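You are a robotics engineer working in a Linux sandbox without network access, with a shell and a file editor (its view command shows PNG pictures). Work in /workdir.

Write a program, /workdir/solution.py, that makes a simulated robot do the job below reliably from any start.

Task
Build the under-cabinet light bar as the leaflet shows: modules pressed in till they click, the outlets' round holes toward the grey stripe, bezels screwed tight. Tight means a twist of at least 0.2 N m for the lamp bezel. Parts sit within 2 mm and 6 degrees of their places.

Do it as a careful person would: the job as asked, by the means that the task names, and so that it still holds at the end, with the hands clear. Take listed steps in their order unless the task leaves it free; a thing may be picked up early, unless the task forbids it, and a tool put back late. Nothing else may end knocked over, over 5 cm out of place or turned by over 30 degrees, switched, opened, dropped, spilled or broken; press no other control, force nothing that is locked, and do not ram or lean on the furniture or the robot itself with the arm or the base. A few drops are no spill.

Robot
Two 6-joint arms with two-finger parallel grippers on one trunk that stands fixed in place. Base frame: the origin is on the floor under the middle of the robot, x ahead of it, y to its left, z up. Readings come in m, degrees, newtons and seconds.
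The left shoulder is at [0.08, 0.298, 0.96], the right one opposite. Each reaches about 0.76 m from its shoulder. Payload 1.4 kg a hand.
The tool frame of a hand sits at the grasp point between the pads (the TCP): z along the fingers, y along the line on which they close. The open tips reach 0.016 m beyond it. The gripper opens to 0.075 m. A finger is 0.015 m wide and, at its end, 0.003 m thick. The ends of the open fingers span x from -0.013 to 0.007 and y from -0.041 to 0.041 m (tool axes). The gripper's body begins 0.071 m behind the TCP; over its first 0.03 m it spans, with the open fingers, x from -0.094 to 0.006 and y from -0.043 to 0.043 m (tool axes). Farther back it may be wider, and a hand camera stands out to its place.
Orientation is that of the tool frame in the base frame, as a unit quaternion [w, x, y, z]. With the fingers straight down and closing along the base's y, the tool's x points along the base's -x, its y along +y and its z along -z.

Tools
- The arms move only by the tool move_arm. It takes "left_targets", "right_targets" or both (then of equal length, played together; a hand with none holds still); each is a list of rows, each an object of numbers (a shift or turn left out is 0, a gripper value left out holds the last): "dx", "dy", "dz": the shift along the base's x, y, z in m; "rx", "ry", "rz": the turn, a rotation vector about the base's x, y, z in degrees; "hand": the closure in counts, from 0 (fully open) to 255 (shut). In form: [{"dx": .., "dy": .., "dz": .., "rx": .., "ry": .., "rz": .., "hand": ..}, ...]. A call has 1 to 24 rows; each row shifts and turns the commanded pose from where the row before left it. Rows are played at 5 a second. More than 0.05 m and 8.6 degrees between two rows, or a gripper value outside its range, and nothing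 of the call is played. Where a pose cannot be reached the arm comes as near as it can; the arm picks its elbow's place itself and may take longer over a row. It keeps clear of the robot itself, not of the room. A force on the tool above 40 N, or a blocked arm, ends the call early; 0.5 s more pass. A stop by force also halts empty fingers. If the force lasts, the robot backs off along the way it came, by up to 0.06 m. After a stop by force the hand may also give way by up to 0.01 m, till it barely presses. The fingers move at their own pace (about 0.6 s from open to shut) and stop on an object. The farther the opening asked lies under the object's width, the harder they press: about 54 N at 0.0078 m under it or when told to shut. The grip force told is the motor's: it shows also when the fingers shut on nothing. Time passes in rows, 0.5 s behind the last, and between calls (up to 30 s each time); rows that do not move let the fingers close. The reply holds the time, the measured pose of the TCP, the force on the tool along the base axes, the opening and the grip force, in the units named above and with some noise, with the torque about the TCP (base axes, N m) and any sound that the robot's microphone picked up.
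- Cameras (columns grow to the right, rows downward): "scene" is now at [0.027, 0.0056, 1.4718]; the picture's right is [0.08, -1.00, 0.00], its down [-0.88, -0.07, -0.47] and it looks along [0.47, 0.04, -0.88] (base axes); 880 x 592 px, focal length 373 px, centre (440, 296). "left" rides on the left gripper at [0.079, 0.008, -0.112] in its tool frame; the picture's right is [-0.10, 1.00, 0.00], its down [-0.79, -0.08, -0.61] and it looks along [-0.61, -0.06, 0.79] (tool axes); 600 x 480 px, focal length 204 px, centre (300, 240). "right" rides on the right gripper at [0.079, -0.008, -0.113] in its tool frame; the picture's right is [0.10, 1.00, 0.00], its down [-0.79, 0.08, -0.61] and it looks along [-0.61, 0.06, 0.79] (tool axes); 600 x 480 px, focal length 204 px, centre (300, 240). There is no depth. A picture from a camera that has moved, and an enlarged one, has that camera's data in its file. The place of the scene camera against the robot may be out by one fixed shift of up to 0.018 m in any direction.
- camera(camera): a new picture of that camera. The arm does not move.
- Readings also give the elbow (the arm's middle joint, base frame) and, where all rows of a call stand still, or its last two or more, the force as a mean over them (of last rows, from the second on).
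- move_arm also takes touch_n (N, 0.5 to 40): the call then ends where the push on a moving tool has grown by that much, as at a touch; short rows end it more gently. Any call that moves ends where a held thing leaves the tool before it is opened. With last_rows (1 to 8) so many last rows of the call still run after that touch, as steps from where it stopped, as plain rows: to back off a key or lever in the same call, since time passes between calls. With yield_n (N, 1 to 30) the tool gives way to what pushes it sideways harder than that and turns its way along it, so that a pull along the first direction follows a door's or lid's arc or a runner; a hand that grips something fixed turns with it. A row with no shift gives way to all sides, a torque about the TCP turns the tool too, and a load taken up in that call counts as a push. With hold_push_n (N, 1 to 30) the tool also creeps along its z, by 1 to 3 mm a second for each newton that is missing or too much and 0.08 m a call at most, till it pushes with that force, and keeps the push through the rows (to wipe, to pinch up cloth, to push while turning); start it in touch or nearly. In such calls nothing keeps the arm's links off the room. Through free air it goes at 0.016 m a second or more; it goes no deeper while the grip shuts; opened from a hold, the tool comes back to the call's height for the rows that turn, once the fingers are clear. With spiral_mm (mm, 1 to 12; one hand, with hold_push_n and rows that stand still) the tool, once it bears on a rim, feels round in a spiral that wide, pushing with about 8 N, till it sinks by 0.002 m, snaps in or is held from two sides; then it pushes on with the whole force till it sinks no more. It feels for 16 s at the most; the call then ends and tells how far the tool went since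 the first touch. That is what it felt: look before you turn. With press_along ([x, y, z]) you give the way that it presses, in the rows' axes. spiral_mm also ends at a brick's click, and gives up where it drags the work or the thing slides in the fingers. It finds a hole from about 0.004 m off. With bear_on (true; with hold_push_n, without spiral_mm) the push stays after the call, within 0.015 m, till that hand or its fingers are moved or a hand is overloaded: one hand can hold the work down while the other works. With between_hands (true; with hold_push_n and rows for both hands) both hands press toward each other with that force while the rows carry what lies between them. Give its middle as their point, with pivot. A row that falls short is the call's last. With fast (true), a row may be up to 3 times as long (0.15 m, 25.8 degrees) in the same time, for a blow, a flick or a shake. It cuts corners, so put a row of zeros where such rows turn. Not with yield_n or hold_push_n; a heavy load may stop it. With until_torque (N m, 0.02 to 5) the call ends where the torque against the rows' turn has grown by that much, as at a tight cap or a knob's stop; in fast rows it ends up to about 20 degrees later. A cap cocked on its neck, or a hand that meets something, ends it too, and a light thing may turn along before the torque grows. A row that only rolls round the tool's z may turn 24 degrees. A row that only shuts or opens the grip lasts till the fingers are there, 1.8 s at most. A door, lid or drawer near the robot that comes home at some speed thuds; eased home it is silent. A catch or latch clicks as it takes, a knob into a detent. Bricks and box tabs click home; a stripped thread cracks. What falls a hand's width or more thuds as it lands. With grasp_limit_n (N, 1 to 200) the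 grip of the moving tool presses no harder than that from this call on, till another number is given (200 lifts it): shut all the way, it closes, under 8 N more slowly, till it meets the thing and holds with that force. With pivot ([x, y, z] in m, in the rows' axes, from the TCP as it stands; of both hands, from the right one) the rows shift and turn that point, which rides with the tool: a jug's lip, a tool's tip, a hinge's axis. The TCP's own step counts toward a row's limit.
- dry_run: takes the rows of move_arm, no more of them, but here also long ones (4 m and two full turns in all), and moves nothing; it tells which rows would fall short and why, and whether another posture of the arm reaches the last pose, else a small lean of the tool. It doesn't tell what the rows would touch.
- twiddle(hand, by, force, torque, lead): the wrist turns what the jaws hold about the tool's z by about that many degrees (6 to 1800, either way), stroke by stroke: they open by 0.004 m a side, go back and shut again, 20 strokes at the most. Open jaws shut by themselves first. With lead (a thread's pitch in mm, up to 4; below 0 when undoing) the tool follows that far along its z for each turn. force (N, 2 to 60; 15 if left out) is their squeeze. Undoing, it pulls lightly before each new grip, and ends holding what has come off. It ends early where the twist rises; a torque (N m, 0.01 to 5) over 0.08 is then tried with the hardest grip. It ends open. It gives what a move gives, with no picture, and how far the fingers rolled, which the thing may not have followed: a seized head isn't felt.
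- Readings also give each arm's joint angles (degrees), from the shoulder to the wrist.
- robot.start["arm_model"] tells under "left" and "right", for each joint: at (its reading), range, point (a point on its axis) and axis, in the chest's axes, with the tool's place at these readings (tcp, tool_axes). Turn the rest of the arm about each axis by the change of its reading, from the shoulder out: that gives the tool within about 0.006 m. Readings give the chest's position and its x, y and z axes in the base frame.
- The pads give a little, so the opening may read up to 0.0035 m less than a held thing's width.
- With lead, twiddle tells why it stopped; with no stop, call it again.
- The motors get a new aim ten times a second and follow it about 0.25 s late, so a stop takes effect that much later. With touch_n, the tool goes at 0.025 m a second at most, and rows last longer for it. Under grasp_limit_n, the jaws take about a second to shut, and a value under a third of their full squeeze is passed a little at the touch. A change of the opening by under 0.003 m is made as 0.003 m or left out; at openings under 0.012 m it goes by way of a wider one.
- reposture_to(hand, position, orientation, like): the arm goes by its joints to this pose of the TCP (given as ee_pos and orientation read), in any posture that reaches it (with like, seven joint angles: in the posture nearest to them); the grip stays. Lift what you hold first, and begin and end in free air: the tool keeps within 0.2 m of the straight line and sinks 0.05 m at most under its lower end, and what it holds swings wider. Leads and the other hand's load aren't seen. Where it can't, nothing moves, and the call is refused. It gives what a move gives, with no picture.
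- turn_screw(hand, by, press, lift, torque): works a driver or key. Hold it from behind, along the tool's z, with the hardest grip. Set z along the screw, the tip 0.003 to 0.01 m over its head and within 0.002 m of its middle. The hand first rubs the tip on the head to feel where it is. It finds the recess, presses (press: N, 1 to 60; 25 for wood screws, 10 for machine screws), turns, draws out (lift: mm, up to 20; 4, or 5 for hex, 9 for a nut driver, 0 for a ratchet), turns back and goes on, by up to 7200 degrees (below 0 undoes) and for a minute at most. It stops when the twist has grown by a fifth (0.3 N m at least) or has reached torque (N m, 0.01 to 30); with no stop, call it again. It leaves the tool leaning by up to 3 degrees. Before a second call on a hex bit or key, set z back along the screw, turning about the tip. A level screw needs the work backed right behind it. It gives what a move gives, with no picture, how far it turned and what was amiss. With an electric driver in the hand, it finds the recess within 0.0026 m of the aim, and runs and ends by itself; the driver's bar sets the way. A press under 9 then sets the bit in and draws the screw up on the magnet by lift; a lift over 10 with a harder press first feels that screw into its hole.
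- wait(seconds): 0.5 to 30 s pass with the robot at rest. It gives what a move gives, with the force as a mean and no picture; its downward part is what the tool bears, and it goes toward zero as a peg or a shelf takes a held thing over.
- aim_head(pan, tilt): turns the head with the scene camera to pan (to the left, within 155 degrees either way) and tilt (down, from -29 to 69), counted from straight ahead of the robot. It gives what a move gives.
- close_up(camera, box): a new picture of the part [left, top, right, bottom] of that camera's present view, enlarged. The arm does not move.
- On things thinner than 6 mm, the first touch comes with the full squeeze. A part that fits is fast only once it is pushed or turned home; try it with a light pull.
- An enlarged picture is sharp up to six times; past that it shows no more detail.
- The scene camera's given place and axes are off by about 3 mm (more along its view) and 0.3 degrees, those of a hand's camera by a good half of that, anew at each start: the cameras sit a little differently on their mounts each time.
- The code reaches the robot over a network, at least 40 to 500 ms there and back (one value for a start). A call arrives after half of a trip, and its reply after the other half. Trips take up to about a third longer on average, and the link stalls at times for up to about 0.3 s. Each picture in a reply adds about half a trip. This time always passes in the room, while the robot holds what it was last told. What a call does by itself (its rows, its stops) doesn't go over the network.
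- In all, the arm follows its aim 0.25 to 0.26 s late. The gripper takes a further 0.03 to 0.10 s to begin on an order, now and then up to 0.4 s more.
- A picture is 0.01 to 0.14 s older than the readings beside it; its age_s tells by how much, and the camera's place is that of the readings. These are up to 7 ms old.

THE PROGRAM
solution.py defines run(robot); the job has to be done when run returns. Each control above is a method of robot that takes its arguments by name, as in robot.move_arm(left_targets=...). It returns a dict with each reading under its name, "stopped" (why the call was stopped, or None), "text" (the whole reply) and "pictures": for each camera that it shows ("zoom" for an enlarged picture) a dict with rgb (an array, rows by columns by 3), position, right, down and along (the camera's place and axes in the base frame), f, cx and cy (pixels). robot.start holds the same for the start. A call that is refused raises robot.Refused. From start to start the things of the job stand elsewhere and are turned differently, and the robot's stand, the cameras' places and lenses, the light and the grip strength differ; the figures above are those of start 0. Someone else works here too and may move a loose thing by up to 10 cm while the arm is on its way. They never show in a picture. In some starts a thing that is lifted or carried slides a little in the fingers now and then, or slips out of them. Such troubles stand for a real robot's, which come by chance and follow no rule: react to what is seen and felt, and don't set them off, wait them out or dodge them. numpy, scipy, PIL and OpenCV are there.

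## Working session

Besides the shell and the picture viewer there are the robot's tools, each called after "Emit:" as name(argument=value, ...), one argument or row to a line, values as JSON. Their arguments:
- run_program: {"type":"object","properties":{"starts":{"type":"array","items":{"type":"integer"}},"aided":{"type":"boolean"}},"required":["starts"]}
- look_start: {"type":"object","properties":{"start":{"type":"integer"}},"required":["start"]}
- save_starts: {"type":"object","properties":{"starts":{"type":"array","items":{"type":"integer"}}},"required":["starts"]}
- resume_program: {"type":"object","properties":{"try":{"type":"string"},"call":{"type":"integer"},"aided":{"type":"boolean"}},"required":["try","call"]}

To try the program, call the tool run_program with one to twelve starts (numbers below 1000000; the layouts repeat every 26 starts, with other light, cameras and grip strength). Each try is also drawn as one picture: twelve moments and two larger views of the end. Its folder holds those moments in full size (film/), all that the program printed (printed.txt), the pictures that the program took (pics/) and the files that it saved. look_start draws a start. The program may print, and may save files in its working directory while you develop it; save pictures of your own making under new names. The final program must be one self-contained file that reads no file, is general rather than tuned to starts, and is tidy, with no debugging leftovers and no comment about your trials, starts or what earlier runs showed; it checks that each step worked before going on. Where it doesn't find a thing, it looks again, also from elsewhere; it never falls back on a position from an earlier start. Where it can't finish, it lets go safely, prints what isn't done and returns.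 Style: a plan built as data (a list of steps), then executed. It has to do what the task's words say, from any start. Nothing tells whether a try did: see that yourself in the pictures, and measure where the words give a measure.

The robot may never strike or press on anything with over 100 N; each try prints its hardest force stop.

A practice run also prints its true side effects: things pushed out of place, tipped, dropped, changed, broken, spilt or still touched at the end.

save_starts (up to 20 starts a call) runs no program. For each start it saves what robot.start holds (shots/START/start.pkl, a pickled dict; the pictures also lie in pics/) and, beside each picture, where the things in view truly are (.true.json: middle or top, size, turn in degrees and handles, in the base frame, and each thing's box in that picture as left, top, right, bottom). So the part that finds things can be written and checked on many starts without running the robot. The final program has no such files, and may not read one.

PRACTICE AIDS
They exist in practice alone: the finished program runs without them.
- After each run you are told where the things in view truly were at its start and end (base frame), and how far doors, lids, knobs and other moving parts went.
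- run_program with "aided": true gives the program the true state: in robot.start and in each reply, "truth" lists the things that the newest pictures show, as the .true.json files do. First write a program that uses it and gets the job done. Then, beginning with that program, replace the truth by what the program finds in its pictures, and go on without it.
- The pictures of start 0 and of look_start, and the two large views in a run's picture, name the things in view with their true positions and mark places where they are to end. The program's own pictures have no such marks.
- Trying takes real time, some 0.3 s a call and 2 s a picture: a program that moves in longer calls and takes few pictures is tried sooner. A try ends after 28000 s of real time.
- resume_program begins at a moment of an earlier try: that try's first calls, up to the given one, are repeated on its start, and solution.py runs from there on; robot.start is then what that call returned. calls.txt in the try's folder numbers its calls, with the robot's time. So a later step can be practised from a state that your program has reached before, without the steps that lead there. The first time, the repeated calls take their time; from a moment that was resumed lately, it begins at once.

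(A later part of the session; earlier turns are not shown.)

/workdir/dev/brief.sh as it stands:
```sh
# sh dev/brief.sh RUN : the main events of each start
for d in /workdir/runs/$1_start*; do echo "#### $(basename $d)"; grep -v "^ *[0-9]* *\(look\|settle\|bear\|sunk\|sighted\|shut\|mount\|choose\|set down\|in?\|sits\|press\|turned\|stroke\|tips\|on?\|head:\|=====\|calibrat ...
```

```bash
cd /workdir; cat src/i_*.py src/k_*.py
```

```text
# ---------------------------------------------------------------- taking up and setting down

GRIP = {"cover": 40, "reflector": 25, "lens": 25, "bezel": 25}
FULL_GRIP = 200


def squeezed(form, held):
    """Where a part ends up in the tool frame once the pads have squared and centred it."""
    closing = held[1, :3] * (1, 1, 0)
    if form not in ROUND:
        closing[0 if form in ONE_WAY else abs(closing[:2]).argmin()] = 0
    swing = np.cross(held[:3, :3] @ unit(closing), (0, 1, 0))
    rotation = rot(unit(swing) * math.asin(min(1.0, norm(swing)))) @ held[:3, :3]
    pinch = np.array([0, 0, PINCH_HEIGHT[form] + 4]) * MM
    return frame(apply(held, pinch) * (1, 0, 1) - rotation @ pinch, rotation)


def likeliest_form(tracker, picture, part):
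    """The form and pose that account for the most edges; what was thought so far counts a little more."""
    view, options = overhead([picture], tracker.camera(picture)), []
    blockers = [(tracker.built, inverse(view.read) @ tracker.bar(), 1 * MM)]
    for _, guess in [(0, part), *match_forms(view, part.kind, *part.middle[:2], 24, blockers)]:
        probe = tracker.twin()
        probe.follow(WHOLE.get(guess.form, SHAPES[guess.form]), guess.pose, (3, 3, 0.3, 1, 1, 4))
        share = probe.fit([picture], "part", 6, least=0.3)
        merit = (share - 1 / 3) * probe.edges(picture, "part")[:, 7].sum()
        log("  examine", guess.form, rel(guess.pose)[[0, 1, 5]], "%.2f %.2f %.1f" % (_, share, merit))  #D
        options.append((merit * (1.1 if guess.form == part.form else 1) + 5 * (guess is part), guess.form, probe.part()))
    return max(options, key=lambda option: option[0])[1:]


class Handler(Bench):
    """Takes parts up and sets them down."""

    def __init__(self, robot):
        super().__init__(robot)
        self.held, self.held_gap = None, 0.0

    def sight(self, arm, part):
        """Finds a loose part exactly. Tells whether it lies as was thought."""
        rolls = (0,) if part.form in ROUND else (-6, -3, 0, 3, 6)
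        picture, share, _ = self.look(arm, 14, wide=True, rolls=rolls)
        if share < FOUND:
            self.missed.append(part)
            if part.standing:
                part.checked = False
            else:
                self.parts.remove(part)
            raise Trouble(f"the {part.kind} isn't where it was")
        pose = self.tracker.part()
        sense = facing(part.form, picture, self.tracker.seen(picture, "part"))
        log("  sighted", part.form, rel(inverse(part.pose) @ pose), "facing %.2f" % sense)  #D
        moved, part.pose = norm(pose[:3, 3] - part.pose[:3, 3]), pose
        return part.weigh(sense) and part.sure and moved < 10 * MM

    def watch(self, part):
        unrest = (0.1, 0, 0) if part.standing else (1, 1.5, 1.5) if part.form in FALLS else (3, 4, 4)
        self.tracker.follow(SHAPES[part.form], part.pose, (6, 6, *unrest, 0 if part.form in ROUND else 5))

    def examine(self, arm, part):
        """Tries all the ways in which a part can lie. It is checked once that bears out what was thought."""
        tracker = self.tracker
        tracker.forget()
        tracker.fit([arm.picture()], "bar", 8, least=0.7)
        picture = arm.picture(apply(inverse(tracker.camera(arm.view())), part.middle), 0.07)
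        stash(self, part, picture)  #D
        form, pose = likeliest_form(tracker, picture, part)
        part.checked, part.belief = form == part.form, 0.0
        part.form, part.pose = form, upright(*pose[:2, 3], TABLE_Z, yaw_of(pose))

    def inspect(self, part):
        """Looks at a part from close by till it is clear how it lies and which way it faces."""
        axis = part.pose[:3, 1] if part.form == "cover" else None
        for side, pose in itertools.islice(self.viewpoints(part.pose, axis), 5):
            arm = self.call_up(side)
            arm.spread(OPEN)
            self.travel(arm, pose)
            if not part.checked:
                self.examine(arm, part)
            self.watch(part)
            self.sight(arm, part)
            if part.sure:
                return
        raise Trouble(f"it isn't clear how the {part.kind} lies")

    def take(self, part, grasp):
        """Takes up a part. Returns the arm, or nothing if the part turned out to lie otherwise."""
        arm, tracker, form = self.call_up(grasp.side), self.tracker, part.form
        hold = grasp_pose(form, grasp.heading, grasp.tilt, grasp.bank)
        away = turn(2, grasp.heading) @ turn(0, grasp.bank)[:, 2]
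        top = height_of(form) - PINCH_HEIGHT[form] * MM
        square = not (grasp.bank or skew_of(form, grasp.heading))

        def tool(up):
            return tracker.part() @ shifted(hold, up * away)

        self.watch(part)
        arm.spread(grasp.opening)
        self.travel(arm, tool(top + 22 * MM))
        if not self.sight(arm, part):
            return None
        self.settle(arm, tool(top + 6 * MM), (4, 2.5, 5))
        arm.go(tool(0), 5 * MM)
        self.look(arm, 3)
        self.settle(arm, tool(0), (3, 3.5, 1.7))
        if not square:
            arm.shut(6)
        arm.shut(GRIP.get(part.kind, FULL_GRIP))
        log("  shut", "%.1f" % (arm.gap * 1000))  #D
        if not -4.5 * MM < arm.gap - width_of(form, grasp.heading) < 2 * MM:
            part.checked = False
            raise Trouble(f"the fingers didn't get hold of the {part.kind}")
        spread = (1.5, 1.5, 1.5, 1.5, 1.5, 1.5) if square else (6, 4, 4, 4, 8, 4)
        tracker.follow(SHAPES[form], squeezed(form, inverse(arm.pose()) @ tracker.part()), spread, arm.side)
        self.parts.remove(part)
        self.held, self.held_gap = part, arm.gap
        arm.rise(25 * MM)
        self.check_hold(arm, 4 if square else 12)
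        return arm

    def settle(self, arm, pose, within):
        """Comes down on a pose till the tool is so near (mm): along the heading, the closing line and upward."""
        axes = np.array([np.cross(pose[:3, 1], (0, 0, 1)), pose[:3, 1], (0, 0, 1)])
        for tries in range(7):
            miss = axes @ (arm.pose() - pose)[:3, 3] / MM
            log("  settle", miss)  #D
            if (abs(miss) < np.array(within) * (1 + 0.2 * max(0, tries - 1))).all():
                return
            if miss[2] < -0.7 * within[2]:
                arm.go(raised(pose, 8 * MM), 6 * MM, rest=1)
            arm.go(pose, 6 * MM)
        raise Trouble(f"the {arm.side} hand doesn't come to rest where it should")

    def find_held(self, arm, span=4):
        """Finds how the part lies in the fingers now, and tells whether that worked."""
        if self.look(arm, span)[1] >= 0.55:
            return True
        self.tracker.loosen(PART_STATE, (5, 5, 5, 6, 6, 6))
        return self.look(arm, 14, rolls=(-10, 0, 10))[1] >= FOUND

    def check_hold(self, arm, span=4):
        if arm.gap < self.held_gap - 5 * MM or not self.find_held(arm, span):
            raise Trouble(f"the {self.held.kind} isn't in the fingers as it should be")

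    def tool_for(self, pose):
        """The tool's pose that gives the held part this one."""
        return pose @ inverse(self.tracker.part())

    def release(self, arm, by=9 * MM):
        """Lets go; the tracker goes on following the part."""
        tracker = self.tracker
        arm.relax()
        pose = arm.pose() @ tracker.part()
        arm.spread(min(OPEN, arm.gap + by))
        tracker.follow(tracker.shape, pose, (1.5, 1.5, 1.5, 2, 2, 2))
        self.held = None

    def set_down(self, arm, place):
        part, tracker = self.held, self.tracker
        self.travel(arm, self.tool_for(raised(place, 16 * MM)))
        tracker.loosen(PART_STATE, np.ones(6))
        self.find_held(arm)
        arm.go(self.tool_for(raised(place, 3 * MM)), 4 * MM, rest=1)
        arm.bear([(self.tool_for(place), force * DOWN) for force in (1, 2, 3)], tracker.part()[:3, 3], rest=2)
        self.release(arm, OPENING[part.form] * MM - arm.gap)
        pose = tracker.part()
        log("  set down", rel(inverse(place) @ pose))  #D
        if lean_of(place) > 45:
            then = FALLS[part.form].then
            pose = pose @ SHAPES[part.form].rest @ inverse(SHAPES[then].rest)
            part.form, part.checked = then, False
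        part.pose = upright(*pose[:2, 3], TABLE_Z, yaw_of(pose))
        self.parts.append(part)
        arm.rise(TABLE_Z + height_of(part.form) + 31 * MM - arm.pose()[2, 3])

    def put_by(self, arm, step):
        """Sets the held part down where it can be taken up well; a fallen one turned, if this hold allows it."""
        room, bar, form, held = self.room(), self.tracker.bar(), self.held.form, self.tracker.part()
        if form in FALLS:
            costs, places = turn_costs(room, arm.side, form, bar, inverse(held)[None])
            log("  turn cost %.1f" % costs.min(initial=NOWHERE))  #D
            if costs.min(initial=NOWHERE) < NOWHERE:
                return self.set_down(arm, places[costs.argmin()])
        cost, place = choose_spot(room, bar, arm.side, form, held, onward_costs(room, step, form, bar))
        if cost >= NOWHERE:
            raise Trouble(f"there is no room to set the {step.kind} down")
        return self.set_down(arm, place)

    def choose(self, step):
        """The part that suits a step best, and the grasp for it."""
        bar, options = self.tracker.bar(), []
        for part in self.parts:
            if part.kind == step.kind:
                room = self.room(without=part)
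                grasp = choose_grasp(room, part.form, part.pose, onward_costs(room, step, part.form, bar))
                options.append((grasp.cost - 6 * part.pose[1, 3], part, grasp))
        if not options:
            raise Trouble(f"no {step.kind} was found")
        _, part, grasp = min(options, key=lambda option: option[0])
        log("choose", part.form, rel(part.pose)[[0, 1, 5]], grasp.side, np.array([grasp.cost, grasp.opening * 1000, *grasp[3:]]))  #D
        return part, grasp

    def draw_nearer(self, part):
        """Lays the shut fingers on a part that can't be grasped where it is, and draws it toward the robot."""
        cost, side, touch, shift = choose_drag(self.room(without=part), part.form, part.pose)
        log("drag", side, "%.1f" % cost, rel(touch), shift * 1000)  #D
        if cost >= NOWHERE / 2:
            raise Trouble(f"the {part.kind} is out of reach")
        arm, place = self.call_up(side), part.pose[:3, 3]
        arm.spread(0)
        self.watch(part)
        self.travel(arm, raised(touch, 25 * MM))
        self.sight(arm, part)
        touch = shifted(touch, self.tracker.part()[:3, 3] - place)
        self.settle(arm, raised(touch, 8 * MM), (4, 3, 5))
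        arm.go(touch, 3 * MM, rest=0)
        arm.bear([(raised(touch, -2 * MM), force * DOWN) for force in (1, 2, 3)], TIP, rest=2)
        log("  touch", (arm.pose() - touch)[:3, 3] * 1000)  #D
        way = arm.line(shifted(touch, shift + 2 * MM * DOWN), step=3 * MM)
        arm.play(arm.rows(way, TIP, 3.5 * DOWN + 1.5 * unit(shift)) + [{}] * 2)
        log("  drawn", (arm.pose() - touch)[:3, 3] * 1000)  #D
        arm.relax()
        arm.rise(35 * MM)
        self.survey()

    def go_for(self, part, grasp):
        """Does what comes next to get a part into a hand. Returns the arm once it holds the part."""
        if not part.sure:
            return self.inspect(part)
        return self.draw_nearer(part) if grasp.cost >= NOWHERE else self.take(part, grasp)

    def hemmed_in(self):
        """The parts that could later be reached only close over loosely stacked ones, with grasps for now."""
        bar, anyhow = self.tracker.bar(), dict.fromkeys(SIDES, 0)
        for part in self.parts:
            if part.pose[0, 3] > bar[0, 3] and part.form in (*LOOSE, "bezel"):
                now, later = (choose_grasp(room, part.form, part.pose, anyhow)
                              for room in (self.room(part), self.room(part, [(STACKS, bar)])))
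                if now.cost >= NOWHERE or later.cost > now.cost + 2.5:
                    log("gather", part.kind, rel(part.pose)[:2], now.cost, later.cost)  #D
                    yield part, now

    def gather(self, steps):
        """Brings the hemmed-in parts before the housing."""
        for _ in range(12):
            part, grasp = next(self.hemmed_in(), (None, None))
            if part is None:
                return
            if arm := self.go_for(part, grasp):
                self.put_by(arm, next(step for step in reversed(steps) if step.kind == part.kind))

    def fetch(self, step):
        """Gets a part into a hand such that it can be fitted. Returns the arm and the seat, turned to suit."""
        for _ in range(16):
            part, grasp = self.choose(step)
            arm = self.go_for(part, grasp)
            if arm is None:
                continue
            if part.form in FALLS:
                self.put_by(arm, step)
                continue
            folds = SYMMETRY[step.kind]
            turns = np.array([upright(0, 0, 0, 360 * k / folds) for k in range(folds)])
            poses = turns @ inverse(self.tracker.part())
            costs = mount_costs(self.room(), arm.side, step, self.tracker.bar(), poses)
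            log("  mount cost %.1f" % costs.min(), "held", rel(inverse(grasp_pose(step.kind, grasp.heading - skew_of(step.kind, grasp.heading), grasp.tilt)) @ inverse(self.tracker.part())))  #D
            allowed = DETOUR + (grasp.tilt / 30) ** 2 + 1 + 3 * part.set_downs
            deep = apply(inverse(self.tracker.part()), TIP)[2] < LOWEST_PINCH.get(step.kind, 0) * MM
            if costs.min() < allowed and not (deep or grasp.bank or skew_of(step.kind, grasp.heading)):
                return arm, step.seat @ turns[costs.argmin()]
            self.put_by(arm, step)
            part.set_downs += 1
        raise Trouble(f"no good hold on the {step.kind} was found")
# ---------------------------------------------------------------- the job

MOST_TROUBLES = 9


class Builder(Fitter):
    """Carries out the plan's steps, and picks up again after whatever goes wrong."""

    def __init__(self, robot, plan):
        super().__init__(robot)
        self.plan, self.step = plan, plan[0]
        self.done, self.placed = set(), {}
        self.troubles, self.doubts = collections.Counter(), collections.Counter()
        self.informed = False

    def open_steps(self):
        return [step for step in self.plan if step.name not in self.done]

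    def done_steps(self, but=None):
        return [step for step in self.plan if step.name in self.done and step is not but]

    def take_stock(self):
        self.tracker.built = assembled(self.done_steps())
        self.needed = collections.Counter(step.kind for step in self.open_steps() if step.name not in self.placed)

    def build(self):
        while steps := self.open_steps():
            try:
                if not self.informed:
                    self.regain()
                self.carry_out(steps[0])
                ckpt(self, len(self.done))  #D
            except (Trouble, self.robot.Refused) as trouble:
                print(f"{steps[0].name}: {trouble}")
                self.informed = False
                self.mishaps.append(self.arm.pose())
                self.troubles[steps[0].name] += 1
                if isinstance(trouble, Astray):
                    self.give_up_seat()
                ckpt(self, "t%d" % sum(self.troubles.values()))  #D
                if self.troubles[steps[0].name] >= MOST_TROUBLES:
                    return

    def carry_out(self, step):
        log("=====", step.name)  #D
        self.step = step
        if step.name in self.placed:
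            self.return_to(step)
        else:
            for arm in self.arms.values():
                arm.clicks = 0
            if step.kind in ("lamp", "reflector"):
                self.gather(self.plan)
            arm, seat = self.fetch(step)
            if step.base:
                self.check_base(arm, seat, step.base)
            step.place(self, arm, step.kind, seat)
            self.placed[step.name] = seat
        step.secure(self, self.arm, step.kind, self.placed[step.name])
        del self.placed[step.name]
        self.done.add(step.name)
        self.tracker.forget()
        self.take_stock()

    def check_base(self, arm, seat, base):
        """Takes up the step beneath again, if its part doesn't seem to lie as it was left."""
        if self.doubts[base.name] < 2 and not self.still_lies(arm, seat, base, self.done_steps(but=base)):
            self.doubts[base.name] += 1
            self.done.remove(base.name)
            self.placed[base.name] = base.seat
            raise Trouble(f"the {base.name} needs another look")

    def return_to(self, step):
        """Makes sure that a part that was left in its seat is still there."""
        seat, inside = self.placed[step.name], ENTRIES[step.kind].inside
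        side, pose = next(self.viewpoints(self.tracker.bar() @ seat))
        arm = self.call_up(side)
        arm.spread(OPEN)
        self.travel(arm, pose)
        play = (2, 2, inside / 2 + 1, 4, 4, 2)
        if step.kind not in LOOSE and not self.inspect_seat(arm, step.kind, seat, play, inside + 0.5, inside / 3):
            raise Astray(f"the {step.kind} lies askew")

    def give_up_seat(self):
        """The part is to be taken up again from where it lies."""
        if self.tracker.holder == "bar":
            self.parts.append(Part(self.step.kind, self.tracker.bar() @ self.tracker.part(), checked=True))
        del self.placed[self.step.name]

    def free_hand(self):
        """Lets go of whatever is held where it can't fall, and lifts the hand clear."""
        arm, step = self.arm, self.step
        arm.note(self.robot.wait(seconds=1))
        if self.held and arm.gap < self.held_gap - 5 * MM:
            log("LOST", self.held.kind, rel(arm.pose() @ self.tracker.part()))  #D
            if self.held.kind == step.kind and norm(self.offset(arm, step.seat)[:2, 3]) < 25 * MM:
                self.placed[step.name] = step.seat
            self.held = None
            self.tracker.forget()
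        if self.held and self.held.kind == step.kind and self.within(arm, step.seat, ENTRIES[step.kind].inside, 4):
            self.placed[step.name] = step.seat
            self.release(arm)
        elif self.held:
            self.put_by(arm, next(other for other in [step, *self.plan] if other.kind == self.held.kind))
        else:
            arm.spread(min(OPEN, arm.gap + 8 * MM))
        if arm.pose()[2, 3] < BAR_Z + 0.07:
            arm.rise(30 * MM)

    def regain(self):
        """Frees the hands and finds out anew where everything is."""
        self.free_hand()
        self.take_stock()
        if not self.calibrated:
            self.calibrate()
        self.survey()
        self.informed = True
        if not self.done and not self.troubles: ckpt(self, 0)  #D

    def withdraw(self):
        """Leaves both hands empty and clear of the work."""
        for _ in range(3):
            try:
                self.free_hand()
                if self.calibrated:
                    self.park(self.arm)
                return
            except (Trouble, self.robot.Refused) as trouble:
                print(f"withdrawing: {trouble}")


def make_plan():
    """The leaflet's steps. Seats are in the housing's axes: x away from the grey stripe, y to the left."""
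    def seat(y, z, yaw=0):
        return upright(0, y * MM, z * MM, yaw)

    cover, click = (Fitter.slide_on, Fitter.push_flush), (Fitter.press_in, Fitter.click_home)
    plan = [Step("left end cover", "cover", seat(222.75, -30), *cover),
            Step("right end cover", "cover", seat(-222.75, -30, 180), *cover)]
    modules = [("first outlet", "outlet"), ("second outlet", "outlet"), ("USB module", "usb"), ("switch", "switch")]
    plan += [Step(name, kind, seat(y, -21.2, 180), *click) for (name, kind), y in zip(modules, POCKETS)]
    for kind, z, *how in (("lamp", 0, *click), ("reflector", 16.5, Fitter.lay_in, Fitter.check_lying),
                          ("lens", 23, Fitter.lay_on, Fitter.check_lying),
                          ("bezel", 0, Fitter.put_over, Fitter.screw_tight)):
        bases = plan[-3:] if plan[-1].kind in LOOSE else [None] * 3
        plan += [Step(f"{where} {kind}", kind, seat(y, z), *how, base)
                 for where, y, base in zip(("left", "middle", "right"), SOCKETS, bases)]
    return plan


def run(robot):
    builder = Builder(robot, make_plan())
    builder.build()
    builder.withdraw()
    left = [step.name for step in builder.open_steps()]
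    print(f"Not done: {', '.join(left)}." if left else "The light bar is built.")
```

```bash
cd /workdir; cat src/j_*.py; cat dev/dbg.py dev/sub.py dev/build.py
```

```text
# ---------------------------------------------------------------- fitting

SIDE_PUSHES = (1.6, 2.3, 3.0, 3.7, 4.4)
NUDGES = [(0, 0), (0, 0), (-1.5, 1.5), (-1.5, -1.5), (1.5, 0), (-2.5, 0)]
PRESSES = (8, 12, 16, 19, 22, 25, 28, 31, 34)
FEEL = 3.0
TIGHT = 0.3


class Astray(Trouble):
    """A part that was let go isn't in its seat."""


class Fitter(Handler):
    """Fits parts to the housing."""

    @property
    def clicks(self):
        return sum(arm.clicks for arm in self.arms.values())

    def offset(self, arm, seat):
        """The followed part's pose in its seat's axes."""
        tracker = self.tracker
        if tracker.holder == "bar":
            return inverse(seat) @ tracker.part()
        return inverse(tracker.bar() @ seat) @ arm.pose() @ tracker.part()

    def depth(self, arm, seat):
        """How many mm the part still has to sink."""
        return self.offset(arm, seat)[2, 3] / MM

    def within(self, arm, seat, depth, aside=2.5, lean=5):
        """Whether the part is over its seat and no more than so many mm short of it."""
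        offset = self.offset(arm, seat)
        near = -3 * MM < offset[2, 3] < depth * MM and norm(offset[:2, 3]) < aside * MM and lean_of(offset) < lean
        return near and self.tracker.shape is not None

    def look_at_work(self, arm, span=4):
        """Finds the housing and the followed part in one look."""
        tracker = self.tracker
        tracker.loosen(BAR_STATE, NUDGED)
        tracker.loosen(PART_STATE, np.ones(6) * bool(self.held))
        picture, part, housing = self.look(arm, span, wide=True)
        if housing < HOUSING_FOUND:
            raise Trouble("the housing isn't where it was")
        if self.held and part < 0.55:
            self.check_hold(arm)
        elif self.held and self.held.kind == "outlet" and facing("outlet", picture, tracker.seen(picture, "part")) < -0.4:
            raise Trouble("the outlet faces the wrong way")
        return part

    def approach(self, arm, pose):
        if norm((arm.pose() - pose)[:2, 3]) > 15 * MM or apart(arm.pose(), pose)[1] > 12:
            self.travel(arm, pose)
        else:
            arm.go(pose, 6 * MM)

    def still_lies(self, arm, seat, base, others):
        """Tells, with the next part in hand, whether the loose part that it is to cover is in its seat."""
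        tracker = self.tracker
        self.travel(arm, self.tool_for(raised(tracker.bar() @ seat, (ENTRIES[self.held.kind].height + 42) * MM)))
        self.look_at_work(arm)
        probe = tracker.twin()
        probe.built = assembled(others).joined(tracker.shape, inverse(tracker.bar()) @ arm.pose() @ tracker.part())
        probe.follow(SHAPES[base.kind], base.seat, (1, 1, 0.7, 1.5, 1.5, 0), "bar")
        picture = arm.picture(apply(probe.seen(arm.view(), "part"), (0, 0, 0)), 0.04)
        share = probe.fit([picture], "part", 2, least=FOUND)
        offset = inverse(base.seat) @ probe.part()
        led = colours(picture, probe.seen(picture, "bar") @ upright(*base.seat[:2, 3], 0), patch((-4, 4), (-4, 4), 20.6))
        yellow = np.median(tint(led, np.zeros(3))[2])
        shown(probe, [picture], share, 0, False)  #D
        log("  beneath", base.kind, "%.2f yellow %.2f" % (share, yellow), rel(offset))  #D
        covered = base.kind == "reflector" or yellow < 0.22
        return covered and share >= FOUND and norm(offset[:3, 3]) < 2.5 * MM and lean_of(offset) < 5

    def lean_in(self, arm, kind, seat, nudge):
        """Dips one edge of the part into its seat, slides it till it meets the wall, and rights it."""
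        tracker, entry = self.tracker, ENTRIES[kind]
        axes = tracker.bar()[:3, :3]
        lead, inboard = outward(arm.side, tracker.bar() @ seat), np.zeros(3)
        if kind in MODULES:
            lead = axes @ unit(np.sign(lead @ axes) * (1, 1, 0))
        if kind == "cover":
            lead, inboard = axes[:, 0] * np.sign(axes[0, 0]), -np.sign(seat[1, 3]) * axes[:, 1]
        aside = (nudge[0] * lead + nudge[1] * np.cross((0, 0, 1), lead) * (kind != "cover")) * MM

        def tool(lean, back, up, out=0.0):
            pose = raised(tracker.bar() @ seat, entry.height * MM)
            pose = tipped(pose[:3, 3] + lead * entry.reach * MM, lead, lean * LEAN * np.sign(entry.reach)) @ pose
            return self.tool_for(shifted(pose, aside - (back * lead + up * DOWN + out * inboard) * MM))

        def bear(*keys):
            arm.bear(keys, tracker.part()[:3, 3])
            log("  bear", rel(inverse(frame(rotation=seat[:3, :3].T)) @ self.offset(arm, seat) @ frame(rotation=seat[:3, :3].T)), np.round(keys[-1][1], 1))  #D
            return (tool(1, -1, -2) - arm.pose())[:3, 3] * (1, 1, 0) / MM, self.depth(arm, seat)

        self.approach(arm, tool(1, entry.back, 14, 4))
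        self.look_at_work(arm)
        arm.go(tool(1, entry.back, 4, 4), 3 * MM)
        hug = 1.8 * inboard
        if kind == "cover":
            self.settle(arm, tool(1, entry.back, 2.5, 3), (2.5, 2.5, 2))
            arm.play(arm.rows(arm.line(tool(1, entry.back, 2.5)), tracker.part()[:3, 3], hug) + [{}] * 2)
        else:
            arm.go(tool(1, entry.back, -2), 2 * MM, rest=0)
        left, dipped = bear(*[(tool(1, entry.back, -2), hug + share * FEEL * DOWN) for share in (0.3, 0.6, 1)])
        push = 0 * lead
        for strength in SIDE_PUSHES:
            before = left @ lead
            push = lead if kind == "cover" else unit(left + lead * max(1, 4 - before))
            left, depth = bear((tool(1, 0, -2), hug + strength * push + FEEL * DOWN))
            if depth < dipped - 2.5 or left @ lead < -1.2:
                push = 0 * lead
                break
            if depth < dipped - 0.6 and before - 0.5 < left @ lead < 1.5:
                break
        bear(*[(tool(lean, 0, -2), hug + 1.2 * push + FEEL * DOWN) for lean in (0.67, 0.33, 0)])

    def sink(self, arm, kind, seat, rock=0.0):
        """Lets the part down as far as it goes easily, rocking it by so many degrees."""
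        floor, before = ENTRIES[kind].floor, np.inf
        while floor + 1 < self.depth(arm, seat) < before - 0.7:
            before = self.depth(arm, seat)
            pose = raised(self.tracker.bar() @ seat, max(floor, before - 4) * MM)
            ways = [tipped(pose[:3, 3], turn(2, 90 * k)[0], rock) for k in range(4 if rock else 1)] + [np.eye(4)]
            arm.bear([(self.tool_for(way @ pose), (FEEL + 1 + rock) * DOWN) for way in ways], self.tracker.part()[:3, 3])
            log("  sunk", rel(self.offset(arm, seat)), rock)  #D
        arm.relax()
        self.look_at_work(arm)
        log("  in?", rel(self.offset(arm, seat)))  #D

    def insert(self, arm, kind, seat):
        """Brings the held part well into its seat."""
        entry = ENTRIES[kind]
        for nudge in NUDGES:
            self.lean_in(arm, kind, seat, nudge)
            self.sink(arm, kind, seat)
            if not self.within(arm, seat, entry.inside) and self.within(arm, seat, entry.height + 2):
                self.sink(arm, kind, seat, rock=2.5)
            if self.within(arm, seat, entry.inside):
                return
            arm.rise((entry.height + 8 - self.depth(arm, seat)) * MM, 4 * MM)
        raise Trouble(f"the {kind} doesn't go into its seat")

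    def press(self, arm, pose, point, most=PRESSES[-1]):
        """Pushes down harder and harder till there is a click or the arm can do no more."""
        arm.lag[:] = 0
        push, clicks = FEEL * DOWN, self.clicks
        for force in PRESSES:
            harder = arm.firm_push(pose, point, force)
            if self.clicks > clicks or force > most or harder is None:
                break
            if not arm.bear([(pose, (push + harder) / 2), (pose, harder)], point, 2, may_stop=True):
                return
            push = harder
            log("  press", force, push, arm.reply[arm.side + "_ft_force"], (arm.pose() - pose)[:3, 3] * 1000, self.clicks)  #D
        arm.bear([(pose, share * push) for share in (0.6, 0.3, 0)], point, 2)

    def push_home(self, arm, kind, seat, up, most):
        """Presses a part that stands in its seat, so many mm short of home, with the fingertips."""
        tracker, gap = self.tracker, {"cover": 0, "lamp": 24 * MM}.get(kind, 27 * MM)
        top = {"cover": 30, "lamp": 15.6}.get(kind, 32) * MM
        tip, room = np.array([5, 0, 15.5]) * MM, self.room()
        headings = np.arange(0, 360, 10 if kind in ROUND else 90 if kind in MODULES else 180)
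        angles = np.array(list(itertools.product(headings, np.arange(3, 46, 3))))
        poses = np.array([frame((0, 0, top) - attitude(*pair) @ tip, attitude(*pair)) for pair in angles])
        costs = room.cost(arm.side, raised(tracker.bar() @ seat, 4 * MM) @ poses, gap) + (angles[:, 1] / 20) ** 2
        if costs.min() >= NOWHERE:
            raise Trouble(f"the {kind} can't be pressed")

        def tool(height):
            return raised(tracker.bar() @ seat, height * MM) @ poses[costs.argmin()]

        arm.spread(gap)
        self.approach(arm, tool(up + 16))
        self.look_at_work(arm)
        self.settle(arm, tool(up + 5), (3, 1.5, 3))
        arm.go(tool(up), 3 * MM, rest=0)
        for height in np.arange(up, -2, -2):
            arm.bear([(tool(max(0, height)), 4 * DOWN)], tip)
        log("  tips on", angles[costs.argmin()], (arm.pose() - tool(0))[:3, 3] * 1000)  #D
        self.press(arm, tool(0), tip, most)
        arm.rise(30 * MM)

    def inspect_seat(self, arm, kind, seat, play, good, up=0.0, strict=False):
        """Tells whether a part that was let go is no more than so many mm (good) short of its seat.

        Play is how far it can lie off (mm, degrees). In doubt it is looked at from other sides too;
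        if it isn't found at all, the tracker stops following it.
        """
        tracker, seen, play = self.tracker, False, np.array(play, float)
        others = (pose for side, pose in self.viewpoints(tracker.bar() @ seat) if side == arm.side)
        for pose in itertools.chain([None], itertools.islice(others, 2)):
            if pose is not None:
                arm.spread(OPEN)
                self.travel(arm, pose)
            if seen:
                tracker.loosen(PART_STATE, play / 2)
            else:
                play *= 1 if pose is None else 1.8
                tracker.follow(SHAPES[kind], raised(seat, up * MM), play, "bar")
            share = self.look_at_work(arm, 2 * max(play[:3]))
            log("  sits", rel(self.offset(arm, seat)))  #D
            if share >= (CLEAR if strict else FOUND) and self.within(arm, seat, good, 1.8, 3 if strict else 5):
                return True
            seen |= share >= FOUND and self.depth(arm, seat) > -3
        if not seen:
            tracker.forget()
        return False

    def slide_on(self, arm, kind, seat):
        self.insert(arm, kind, seat)
        self.release(arm)
        arm.rise(30 * MM)
        arm.spread(50 * MM)

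    def push_flush(self, arm, kind, seat):
        for most in (12, 22, 0):
            if self.inspect_seat(arm, kind, seat, (0.4, 0.6, 6, 1, 1, 0.5), 1.2 if most == 12 else 1.9, 2):
                return
            if not self.within(arm, seat, 20, 3):
                raise Astray("the cover isn't on its rail")
            if most:
                self.push_home(arm, kind, seat, max(0, self.depth(arm, seat)), most)
                arm.spread(50 * MM)
        raise Trouble("the cover doesn't sit flush")

    def press_in(self, arm, kind, seat):
        self.insert(arm, kind, seat)
        if not self.clicks:
            self.press(arm, self.tool_for(self.tracker.bar() @ seat), self.tracker.part()[:3, 3])
        self.release(arm, 8 * MM)
        arm.rise(30 * MM)

    def click_home(self, arm, kind, seat):
        sits = self.inspect_seat(arm, kind, seat, (0.5, 0.5, 3, 1, 1, 0.5), 5)
        if not sits and not self.clicks:
            raise Astray(f"the {kind} isn't down in its seat")
        if sits and (not self.clicks or self.depth(arm, seat) > 2.5):
            self.push_home(arm, kind, seat, max(1, self.depth(arm, seat)), 22 if self.clicks else PRESSES[-1])
        if not self.clicks:
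            raise Trouble(f"the {kind} hasn't clicked")

    def lay_in(self, arm, kind, seat):
        self.insert(arm, kind, seat)
        arm.bear([(self.tool_for(self.tracker.bar() @ seat), FEEL * DOWN)], self.tracker.part()[:3, 3], 2)
        self.release(arm)
        arm.rise(25 * MM)

    def put_over(self, arm, kind, seat, aside=2.5):
        """Lowers the held part straight till it rests, and lets go."""
        tracker, entry = self.tracker, ENTRIES[kind]

        def above(height):
            return self.tool_for(raised(tracker.bar() @ seat, height * MM))

        for _ in range(4):
            self.approach(arm, above(entry.height + 16))
            self.look_at_work(arm)
            self.settle(arm, above(entry.height + 2), (2, 2, 3))
            arm.go(above(entry.floor + 2), 3 * MM, rest=0)
            arm.bear([(above(entry.floor), force * DOWN) for force in (1, 2, 3)], tracker.part()[:3, 3], 2)
            arm.relax()
            self.look_at_work(arm)
            log("  on?", rel(self.offset(arm, seat)))  #D
            if self.within(arm, seat, entry.inside, aside):
                return self.release(arm, 15 * MM)
            arm.go(above(entry.height + 6), 4 * MM)
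        raise Trouble(f"the {kind} doesn't go onto its seat")

    def lay_on(self, arm, kind, seat):
        self.put_over(arm, kind, seat, 3.5)
        arm.rise(12 * MM)
        self.line_up(arm, seat)

    def swing(self, arm, place, hold):
        """Turns the open fingers round a place on the housing, till they have this pose in its axes."""
        place = self.tracker.bar() @ place
        back = yaw_of(arm.pose() @ inverse(place @ hold))
        angles = np.linspace(back, 0, 2 + int(abs(back) / 7))
        arm.follow([arm.wanted(place @ upright(0, 0, 0, angle) @ hold) for angle in angles])

    def line_up(self, arm, seat):
        """Shuts the fingers lightly round a lamp and what lies on it, from two sides, to set them in line."""
        tracker, place, opening = self.tracker, upright(*seat[:2, 3], 3 * MM), 58 * MM

        def tool(hold, up=0):
            return raised(tracker.bar() @ place, up * MM) @ hold

        headings, tilt = choose_stroke(self.room(), arm.side, "lamp", tracker.bar() @ place, opening)
        first, second = sorted((grasp_pose("lamp", heading, tilt) for heading in headings[:16][[0, -1]]),
                               key=lambda hold: apart(arm.pose(), tool(hold))[1])
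        log("  line up", headings[0], headings[-1], tilt)  #D
        tracker.follow(tracker.shape, seat, (2, 2, 2, 4, 4, 0), "bar")
        arm.spread(opening)
        self.approach(arm, tool(first, 36))
        self.look_at_work(arm)
        self.settle(arm, tool(first, 27), (3, 2.5, 4))
        arm.go(tool(first), 5 * MM)
        for hold in (first, second):
            if hold is second:
                self.swing(arm, place, hold)
            self.settle(arm, tool(hold), (3, 2.5, 2.5))
            arm.shut(6)
            log("  pinched %.1f" % (arm.gap * 1000))  #D
            arm.spread(opening)
        arm.rise(45 * MM)

    def check_lying(self, arm, kind, seat):
        for strict in (True, True, False):
            if self.inspect_seat(arm, kind, seat, (2, 2, 2, 4, 4, 0), 1.8, strict=strict):
                return
            if not strict or not self.within(arm, seat, 8, 6, 15):
                raise Astray(f"the {kind} lies askew")
            self.line_up(arm, seat)

    def screw_tight(self, arm, kind, seat):
        tracker, place, opening = self.tracker, upright(*seat[:2, 3], 3 * MM), 70 * MM
        tracker.follow(SHAPES[kind], place, np.zeros(6), "bar")
        headings, tilt = choose_stroke(self.room(), arm.side, kind, tracker.bar() @ place, opening)
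        log("  stroke", headings[0], headings[-1], tilt)  #D

        def tool(heading):
            return tracker.bar() @ place @ grasp_pose(kind, heading, tilt)

        arm.spread(opening)
        if norm(arm.pose()[:3, 3] - tool(0)[:3, 3]) > 25 * MM:
            self.travel(arm, tool(headings[0]))
        turned, stops = 0.0, 0
        while stops < 2:
            self.swing(arm, place, grasp_pose(kind, headings[0], tilt))
            tracker.loosen(BAR_STATE, (1, 1, 0.3))
            share = tracker.fit([arm.picture()], "bar", 6, least=0.6)
            arm.shut(22)
            if turned > 1700 or abs(arm.gap - width_of(kind, 0)) > 3 * MM:
                raise Astray("the bezel doesn't come tight")
            start, point = arm.pose(), inverse(grasp_pose(kind, 0, tilt))[:3, 3]
            rows = arm.rows([arm.wanted(tool(heading)) for heading in headings[1:]], point, FEEL * DOWN)
            ran = arm.play(rows + [{}], may_stop=True, until_torque=TIGHT)
            angle = -yaw_of(arm.pose() @ inverse(start))
            turned, stops = turned + angle, 0 if ran else stops + 1 if angle < 20 else 1
            log("  turned %.0f" % turned, "%.2f" % share, tracker.state[BAR_STATE], "gap %.1f" % (arm.gap * 1000), arm.reply[arm.side + "_ft_torque"], (arm.pose() - tool(headings[-1]))[:3, 3] * 1000)  #D
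            arm.relax()
            arm.spread(opening)
        arm.rise(35 * MM)
        if not self.inspect_seat(arm, kind, seat, (0.5, 0.5, 3, 2, 2, 0), 1.9):
            raise Trouble("the bezel is stiff before it is down")
"""development helpers, exec'd after the sources"""
import pickle, os, time, glob, sys, traceback
np.set_printoptions(suppress=True, linewidth=250, precision=1)
_dev = {'n': 0, 'robot': None}
def log(*a): print('%4d' % (_dev['robot'].n if _dev['robot'] else 0), *a)
def overlay(tr, picture, whats, up=1.5):
    im = cv2.resize(picture.rgb[:, :, ::-1], None, fx=up, fy=up, interpolation=cv2.INTER_CUBIC)
    for what in whats:
        e = tr.edges(picture, what)
        for u, v in picture.project(e[:, :3]) * up - 0.5:
            cv2.circle(im, (int(u * 16), int(v * 16)), 14, (255, 0, 255) if what == 'part' else (0, 160, 0), -1, cv2.LINE_AA, 4)
    return im
def _name(tag):
    os.makedirs('fits', exist_ok=True); return 'fits/%04d_%s.jpg' % (_dev['robot'].n, tag)
def keep(rgb, tag): cv2.imwrite(_name(tag), rgb[:, :, ::-1], [1, 85])
def shown(tr, pictures, share, housing, wide):
    cv2.imwrite(_name('look'), np.hstack([overlay(tr, p, ['bar', 'part'] if wide else ['part'], 720 / p.size[1]) for p in pictures]), [1, 85])
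    log('  look %.2f' % share, tr.state[PART_STATE], *(['bar %.2f' % housing, tr.state[BAR_STATE]] if wide else []))
def rel(T):
    return np.r_[T[:3, 3] * 1000, rotvec(T[:3, :3]) / DEG].round(1)
class Counted:
    def __init__(self, robot, n=0): self.__dict__.update(robot=robot, n=n, time=0); _dev['robot'] = self
    def __getattr__(self, k):
        v = getattr(self.robot, k)
        if not callable(v) or k == 'Refused': return v
        def call(**a):
            self.__dict__['n'] += 1
            r = v(**a); self.__dict__['time'] = r.get('time_s', self.time)
            for l in r['text'].split('\n'):
                if k == 'move_arm' and not l.startswith(('left_', 'right_', 'left joints', 'right joints', 'chest', 'head', 'time_s', 'truth', 'stops so far')): log('  **', l[:260])
            return r
        return call
def ckpt(cell, name):
    r = cell.robot
    for a in cell.arms.values(): a.reply = {k: v for k, v in a.reply.items() if k != 'pictures'}
    state = dict(n=r.n, start=r.start, tracker=dict(cell.tracker.__dict__), arms={s: {k: v for k, v in a.__dict__.items() if k not in ('robot', 'tracker')} for s, a in cell.arms.items()},
                 cell={k: v for k, v in cell.__dict__.items() if k not in ('robot', 'tracker', 'arms', 'arm', 'plan', 'step')}, side=cell.arm.side, step=cell.step.name)
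    class P(pickle.Pickler):
        def persistent_id(self, o):
            if isinstance(o, Shape):
                for k, s in SHAPES.items():
                    if s is o: return ('shape', k)
            if type(o).__name__ in ('Part', 'Shape', 'Picture'): return ('obj', type(o).__name__, id(o), {k: None if k == '_field' else v for k, v in o.__dict__.items()})
    with open('ck_%s.pkl' % name, 'wb') as f: P(f).dump(state)
    log('CKPT', name, 't=%.0f' % r.time)
    if name == _dev.get('last'): raise SystemExit
def restore(robot, path, Cell=None):
    memo = {}
    class U(pickle.Unpickler):
        def persistent_load(self, p):
            if p[0] == 'shape': return SHAPES[p[1]]
            if p[2] not in memo: memo[p[2]] = object.__new__(globals()[p[1]]); memo[p[2]].__dict__.update(p[3])
            return memo[p[2]]
    state = U(open(path, 'rb')).load()
    r = Counted(robot, state['n']); r.__dict__['start'] = state['start']
    cell = Builder(r, make_plan()); cell.__dict__.update(state['cell']); cell.tracker.__dict__.update(state['tracker'])
    for s, a in cell.arms.items(): a.__dict__.update(state['arms'][s])
    cell.arm = cell.arms[state.get('side', 'left')]
    if 'step' in state: cell.step = next(s for s in cell.plan if s.name == state['step'])
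    else:
        k = 18 - sum(cell.needed.values()); cell.done = {s.name for s in cell.plan[:k]}; cell.informed = cell.calibrated = True; cell.take_stock()
    return cell
def truth(robot, *names, camera='scene'):
    for t in robot.camera(camera=camera).get('truth', []):
        if any(n in t['name'] for n in names): log('   T', t['name'], t['centre'], t['yaw'], t['tilt'], {k: v for k, v in t.items() if k not in ('name', 'centre', 'size', 'yaw', 'tilt', 'foot_top_z', 'box')})
def quiet():
    """keeps the tool's reply short: the log goes to out.txt"""
    sys.stdout = open('out.txt', 'w', buffering=1)
def moves(arm, before, path, rest):
    with open('moves.pkl', 'ab') as f: pickle.dump((_dev['robot'].n, arm.side, before, np.array(path), rest, arm.q, arm.aim, arm.lag, arm.friction), f)
def full(robot, last=None, c=None):
    quiet(); _dev['last'] = last
    try:
        if c is None: c = Builder(Counted(robot), make_plan())
        c.build(); c.withdraw(); log('FINISHED' if not c.open_steps() else 'GAVE UP')
    except SystemExit: pass
    except BaseException:
        print(traceback.format_exc()); ckpt(c, 'end')
    return c
def again(robot, folder, k, last=None):
    return full(robot, last, restore(robot, '/workdir/runs/%s/ck_%s.pkl' % (folder, k)))
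def stash(cell, part, picture):
    tr = cell.tracker
    with open('exam_%04d.pkl' % _dev['robot'].n, 'wb') as f:
        pickle.dump(dict(state=tr.state, cov=tr.cov, mounts=tr.mounts, done=[s.name for s in cell.done_steps()], form=part.form, pose=part.pose, camera=picture.camera, hand=picture.hand,
                         data=dict(rgb=picture.rgb, f=picture.f, cx=picture.centre[0], cy=picture.centre[1], position=picture.read[:3, 3], right=picture.read[:3, 0], down=picture.read[:3, 1], along=picture.read[:3, 2])), f)
def sub(p, old, new, n=1):
    p = '/workdir/src/' + p; s = open(p).read(); assert old in s, (p, old); open(p, 'w').write(s.replace(old, new, n))
def between(p, a, b, new):
    p = '/workdir/src/' + p; s = open(p).read(); i = s.index(a); j = len(s) if b is None else s.index(b, i); open(p, 'w').write(s[:i] + new + s[j:])
"""python dev/build.py [out]  -> final file;  python dev/build.py --dev 'body of run' -> self-contained file with logs"""
import glob,re,sys
dev='--dev' in sys.argv
out=[]
for f in sorted(glob.glob('/workdir/src/[a-z]_*.py')):
    out.append(''.join(l for l in open(f) if dev or not l.rstrip().endswith('#D')).strip('\n'))
s='\n\n\n'.join(out)+'\n'
if dev:
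    body=sys.argv[2] if len(sys.argv)>2 else 'full(robot)'
    s+='\n\n'+open('/workdir/dev/dbg.py').read()+'\n\ndef run(robot):\n'+''.join('    '+l+'\n' for l in body.split('\n'))
else:
    bad=re.findall(r'.*(?<![.\w])(?:log|rel|shown|keep|moves|ckpt|stash)\(.*',s); assert not bad, bad
compile(s,'solution.py','exec')
open(sys.argv[1] if len(sys.argv)>1 and not dev else '/workdir/solution.py','w').write(s); print(len(s.split('\n')),'lines')
```

```bash
cd /workdir; cat > /tmp/cov.py <<'E'
import re,glob
for f in sorted(glob.glob('runs/03[2-6]_start*/out.txt')):
    cur=None; att=[]
    for l in open(f):
        if '=====' in l: cur=l.split('=====')[1].strip()
        if cur and 'cover' in cur:
            if '  bear' in l:
                v=[float(x) for x in re.findall(r'-?\d+\.?\d*',l.split('bear')[1])]; att.append(v)
            if 'in?' in l and att:
                v=[float(x) for x in re.findall(r'-?\d+\.?\d*',l.split('in?')[1])]
                print(f[5:16],cur[:5],'dip',att[0][:3],att[0][3:6],'n',len(att),'xs',[a[0] for a in att[1:]],'-> z',v[2]); att=[]
E
python /tmp/cov.py; grep -l heard runs/036*/calls.txt; grep -h "heard" runs/03[2-6]*/out.txt | sed 's/^ *[0-9]* *//' | cut -c1-100 | sort | uniq -c | sort -rn | head
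```

```text
032_start1/ left  dip [-5.6, -2.2, 22.1] [-0.5, -6.6, -0.3] n 7 xs [-5.1, -4.6, -1.0, 2.1, 2.4, 0.2] -> z 8.3
032_start1/ right dip [-5.3, 2.2, 21.7] [0.4, -6.4, 0.3] n 5 xs [-2.0, 0.5, 0.9, 0.3] -> z 13.5
032_start4/ left  dip [-6.3, -1.8, 26.5] [-0.5, -6.5, 0.0] n 5 xs [-1.8, 1.6, 2.0, 2.7] -> z 23.8
032_start4/ left  dip [-4.3, -1.0, 27.9] [-0.3, -6.7, -0.2] n 3 xs [0.8, 0.9] -> z 12.4
032_start4/ right dip [-6.4, 1.4, 21.7] [0.4, -6.1, 0.4] n 5 xs [-5.9, -5.0, 1.7, -1.4] -> z 9.2
032_start5/ left  dip [-2.8, -2.2, 29.6] [-0.7, -7.5, -0.3] n 5 xs [0.3, 0.6, 16.2, 14.9] -> z 27.7
032_start5/ left  dip [-8.6, -0.4, 20.7] [-0.1, -6.0, -0.3] n 6 xs [-2.7, -2.3, 0.6, 3.6, 0.4] -> z 7.5
032_start5/ right dip [-4.6, 0.8, 26.5] [0.2, -6.8, 0.1] n 4 xs [1.7, 2.6, 6.3] -> z 29.0
032_start5/ right dip [-7.7, 1.6, 22.3] [0.4, -6.3, 0.0] n 5 xs [-7.2, -5.9, 1.8, -1.1] -> z 11.4
032_start9/ left  dip [-4.3, -2.0, 26.8] [-0.2, -6.8, -0.2] n 5 xs [-4.0, -0.9, 5.3, 4.1] -> z 29.5
032_start9/ left  dip [-3.8, -2.2, 26.9] [-0.3, -6.7, -0.0] n 4 xs [1.0, 4.5, 7.1] -> z 29.5
032_start9/ left  dip [-7.9, -2.3, 22.5] [-0.3, -6.7, -0.3] n 5 xs [-7.5, -7.1, 0.5, -2.4] -> z 9.7
032_start9/ right dip [-5.5, 1.8, 22.5] [0.1, -6.5, 0.3] n 6 xs [-1.1, -0.8, 1.5, 1.8, 2.9] -> z 13.0
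034_start10 left  dip [-5.2, -2.1, 21.3] [-0.3, -6.6, -0.2] n 5 xs [-1.0, -0.6, 2.3, 2.5] -> z 9.4
034_start10 right dip [-7.2, 1.8, 21.3] [0.4, -6.2, 0.1] n 5 xs [-5.6, -1.2, 1.9, -1.0] -> z 11.7
034_start11 left  dip [-6.6, -1.7, 21.6] [-0.6, -6.1, -0.3] n 5 xs [-0.9, 1.4, 1.6, 1.2] -> z 12.2
034_start11 right dip [-6.8, -0.9, 21.8] [-0.0, -6.3, 0.0] n 5 xs [-5.7, -5.0, 1.7, -0.5] -> z 10.5
034_start6/ left  dip [-6.5, -2.1, 26.2] [-0.3, -6.5, -0.2] n 5 xs [-5.9, 0.8, 4.2, 5.1] -> z 29.2
034_start6/ left  dip [-4.0, -1.4, 26.0] [-0.5, -6.9, -0.4] n 4 xs [-1.3, 3.9, 5.4] -> z 28.7
034_start6/ left  dip [-5.6, -1.3, 26.5] [-0.2, -7.0, -0.3] n 6 xs [-5.1, -4.9, -4.6, 3.4, 2.3] -> z 28.5
034_start6/ left  dip [-7.4, -2.0, 26.6] [-0.7, -6.5, -0.0] n 4 xs [-3.3, 2.9, 2.7] -> z 28.8
034_start6/ left  dip [-6.6, -2.5, 20.5] [-0.3, -5.9, 0.1] n 7 xs [0.4, 0.8, 0.9, 3.4, 7.4, 6.7] -> z 12.4
034_start6/ right dip [-4.8, 0.5, 22.4] [0.4, -6.4, 0.0] n 3 xs [-1.4, -2.0] -> z 10.7
034_start8/ left  dip [-6.0, -0.9, 27.0] [-0.3, -6.6, -0.4] n 6 xs [-1.9, -1.1, 2.5, 3.0, 4.5] -> z 29.9
034_start8/ left  dip [-5.9, -1.8, 21.9] [-0.3, -6.7, 0.0] n 4 xs [-0.1, 0.1, -0.5] -> z 9.3
034_start8/ right dip [-4.2, 0.1, 27.0] [0.0, -7.1, 0.4] n 5 xs [-3.6, -3.3, 3.4, 2.6] -> z 29.2
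034_start8/ right dip [-7.7, 0.4, 21.7] [0.4, -5.9, 0.2] n 7 xs [-0.3, 1.2, 1.5, 1.9, 2.2, 1.5] -> z 12.4
036_start36 left  dip [-4.8, -1.3, 26.7] [-0.2, -6.6, -0.3] n 4 xs [-0.9, 4.3, -2.7] -> z 28.6
036_start36 left  dip [-8.0, -1.9, 20.9] [-0.2, -6.2, -0.3] n 7 xs [-1.8, -1.2, 1.7, 1.7, 2.4, -6.7] -> z 17.3
036_start36 left  dip [-7.0, -11.9, 29.5] [-1.8, -6.8, -1.0] n 5 xs [-4.9, -4.6, 2.3, -18.8] -> z 30.9
036_start36 left  dip [-8.2, -0.4, 21.1] [-0.3, -6.3, -0.1] n 5 xs [-5.6, -5.0, 1.6, -2.5] -> z 13.1
036_start36 right dip [-6.9, 2.3, 21.4] [0.5, -6.2, 0.4] n 6 xs [-3.7, -3.2, 1.4, 1.7, 0.4] -> z 8.7
036_start37 left  dip [-4.8, -0.9, 26.1] [-0.5, -6.6, -0.4] n 4 xs [0.3, 5.0, 4.6] -> z 29.6
036_start37 left  dip [-3.7, -1.8, 26.7] [-0.2, -6.9, 0.2] n 4 xs [0.4, 4.9, 4.6] -> z 29.6
036_start37 left  dip [-5.3, -1.9, 26.6] [-0.2, -6.8, 0.1] n 5 xs [-1.0, -0.3, 5.7, 5.0] -> z 29.6
036_start37 left  dip [-8.9, -1.2, 21.9] [-0.3, -6.0, -0.1] n 4 xs [-3.1, 0.9, 0.0] -> z 9.4
036_start37 right dip [-4.8, 1.2, 26.7] [0.2, -6.8, 0.3] n 5 xs [-0.9, 1.2, 5.3, 5.2] -> z 29.0
036_start37 right dip [-7.1, 1.7, 21.9] [0.4, -6.2, 0.2] n 5 xs [-0.9, 1.0, 1.3, 0.9] -> z 9.3
036_start38 left  dip [-4.3, -1.5, 27.0] [-0.1, -6.8, -0.4] n 5 xs [-3.8, -3.4, 5.4, 5.2] -> z 29.8
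036_start38 left  dip [-7.7, -0.9, 21.1] [-0.6, -6.0, 0.2] n 4 xs [-4.9, 0.2, -1.3] -> z 11.0
036_start38 right dip [-8.3, 2.1, 20.5] [0.4, -6.1, 0.1] n 7 xs [-4.3, -1.7, 0.1, 0.4, 0.8, -0.0] -> z 12.3
036_start52 left  dip [-8.1, -1.6, 22.3] [-0.3, -6.3, 0.1] n 5 xs [-7.2, -4.4, 1.8, -1.4] -> z 11.9
036_start52 right dip [-6.8, 1.5, 21.6] [0.2, -6.0, 0.5] n 4 xs [-1.9, 0.1, -1.4] -> z 13.4
     71 ** heard: snap
```

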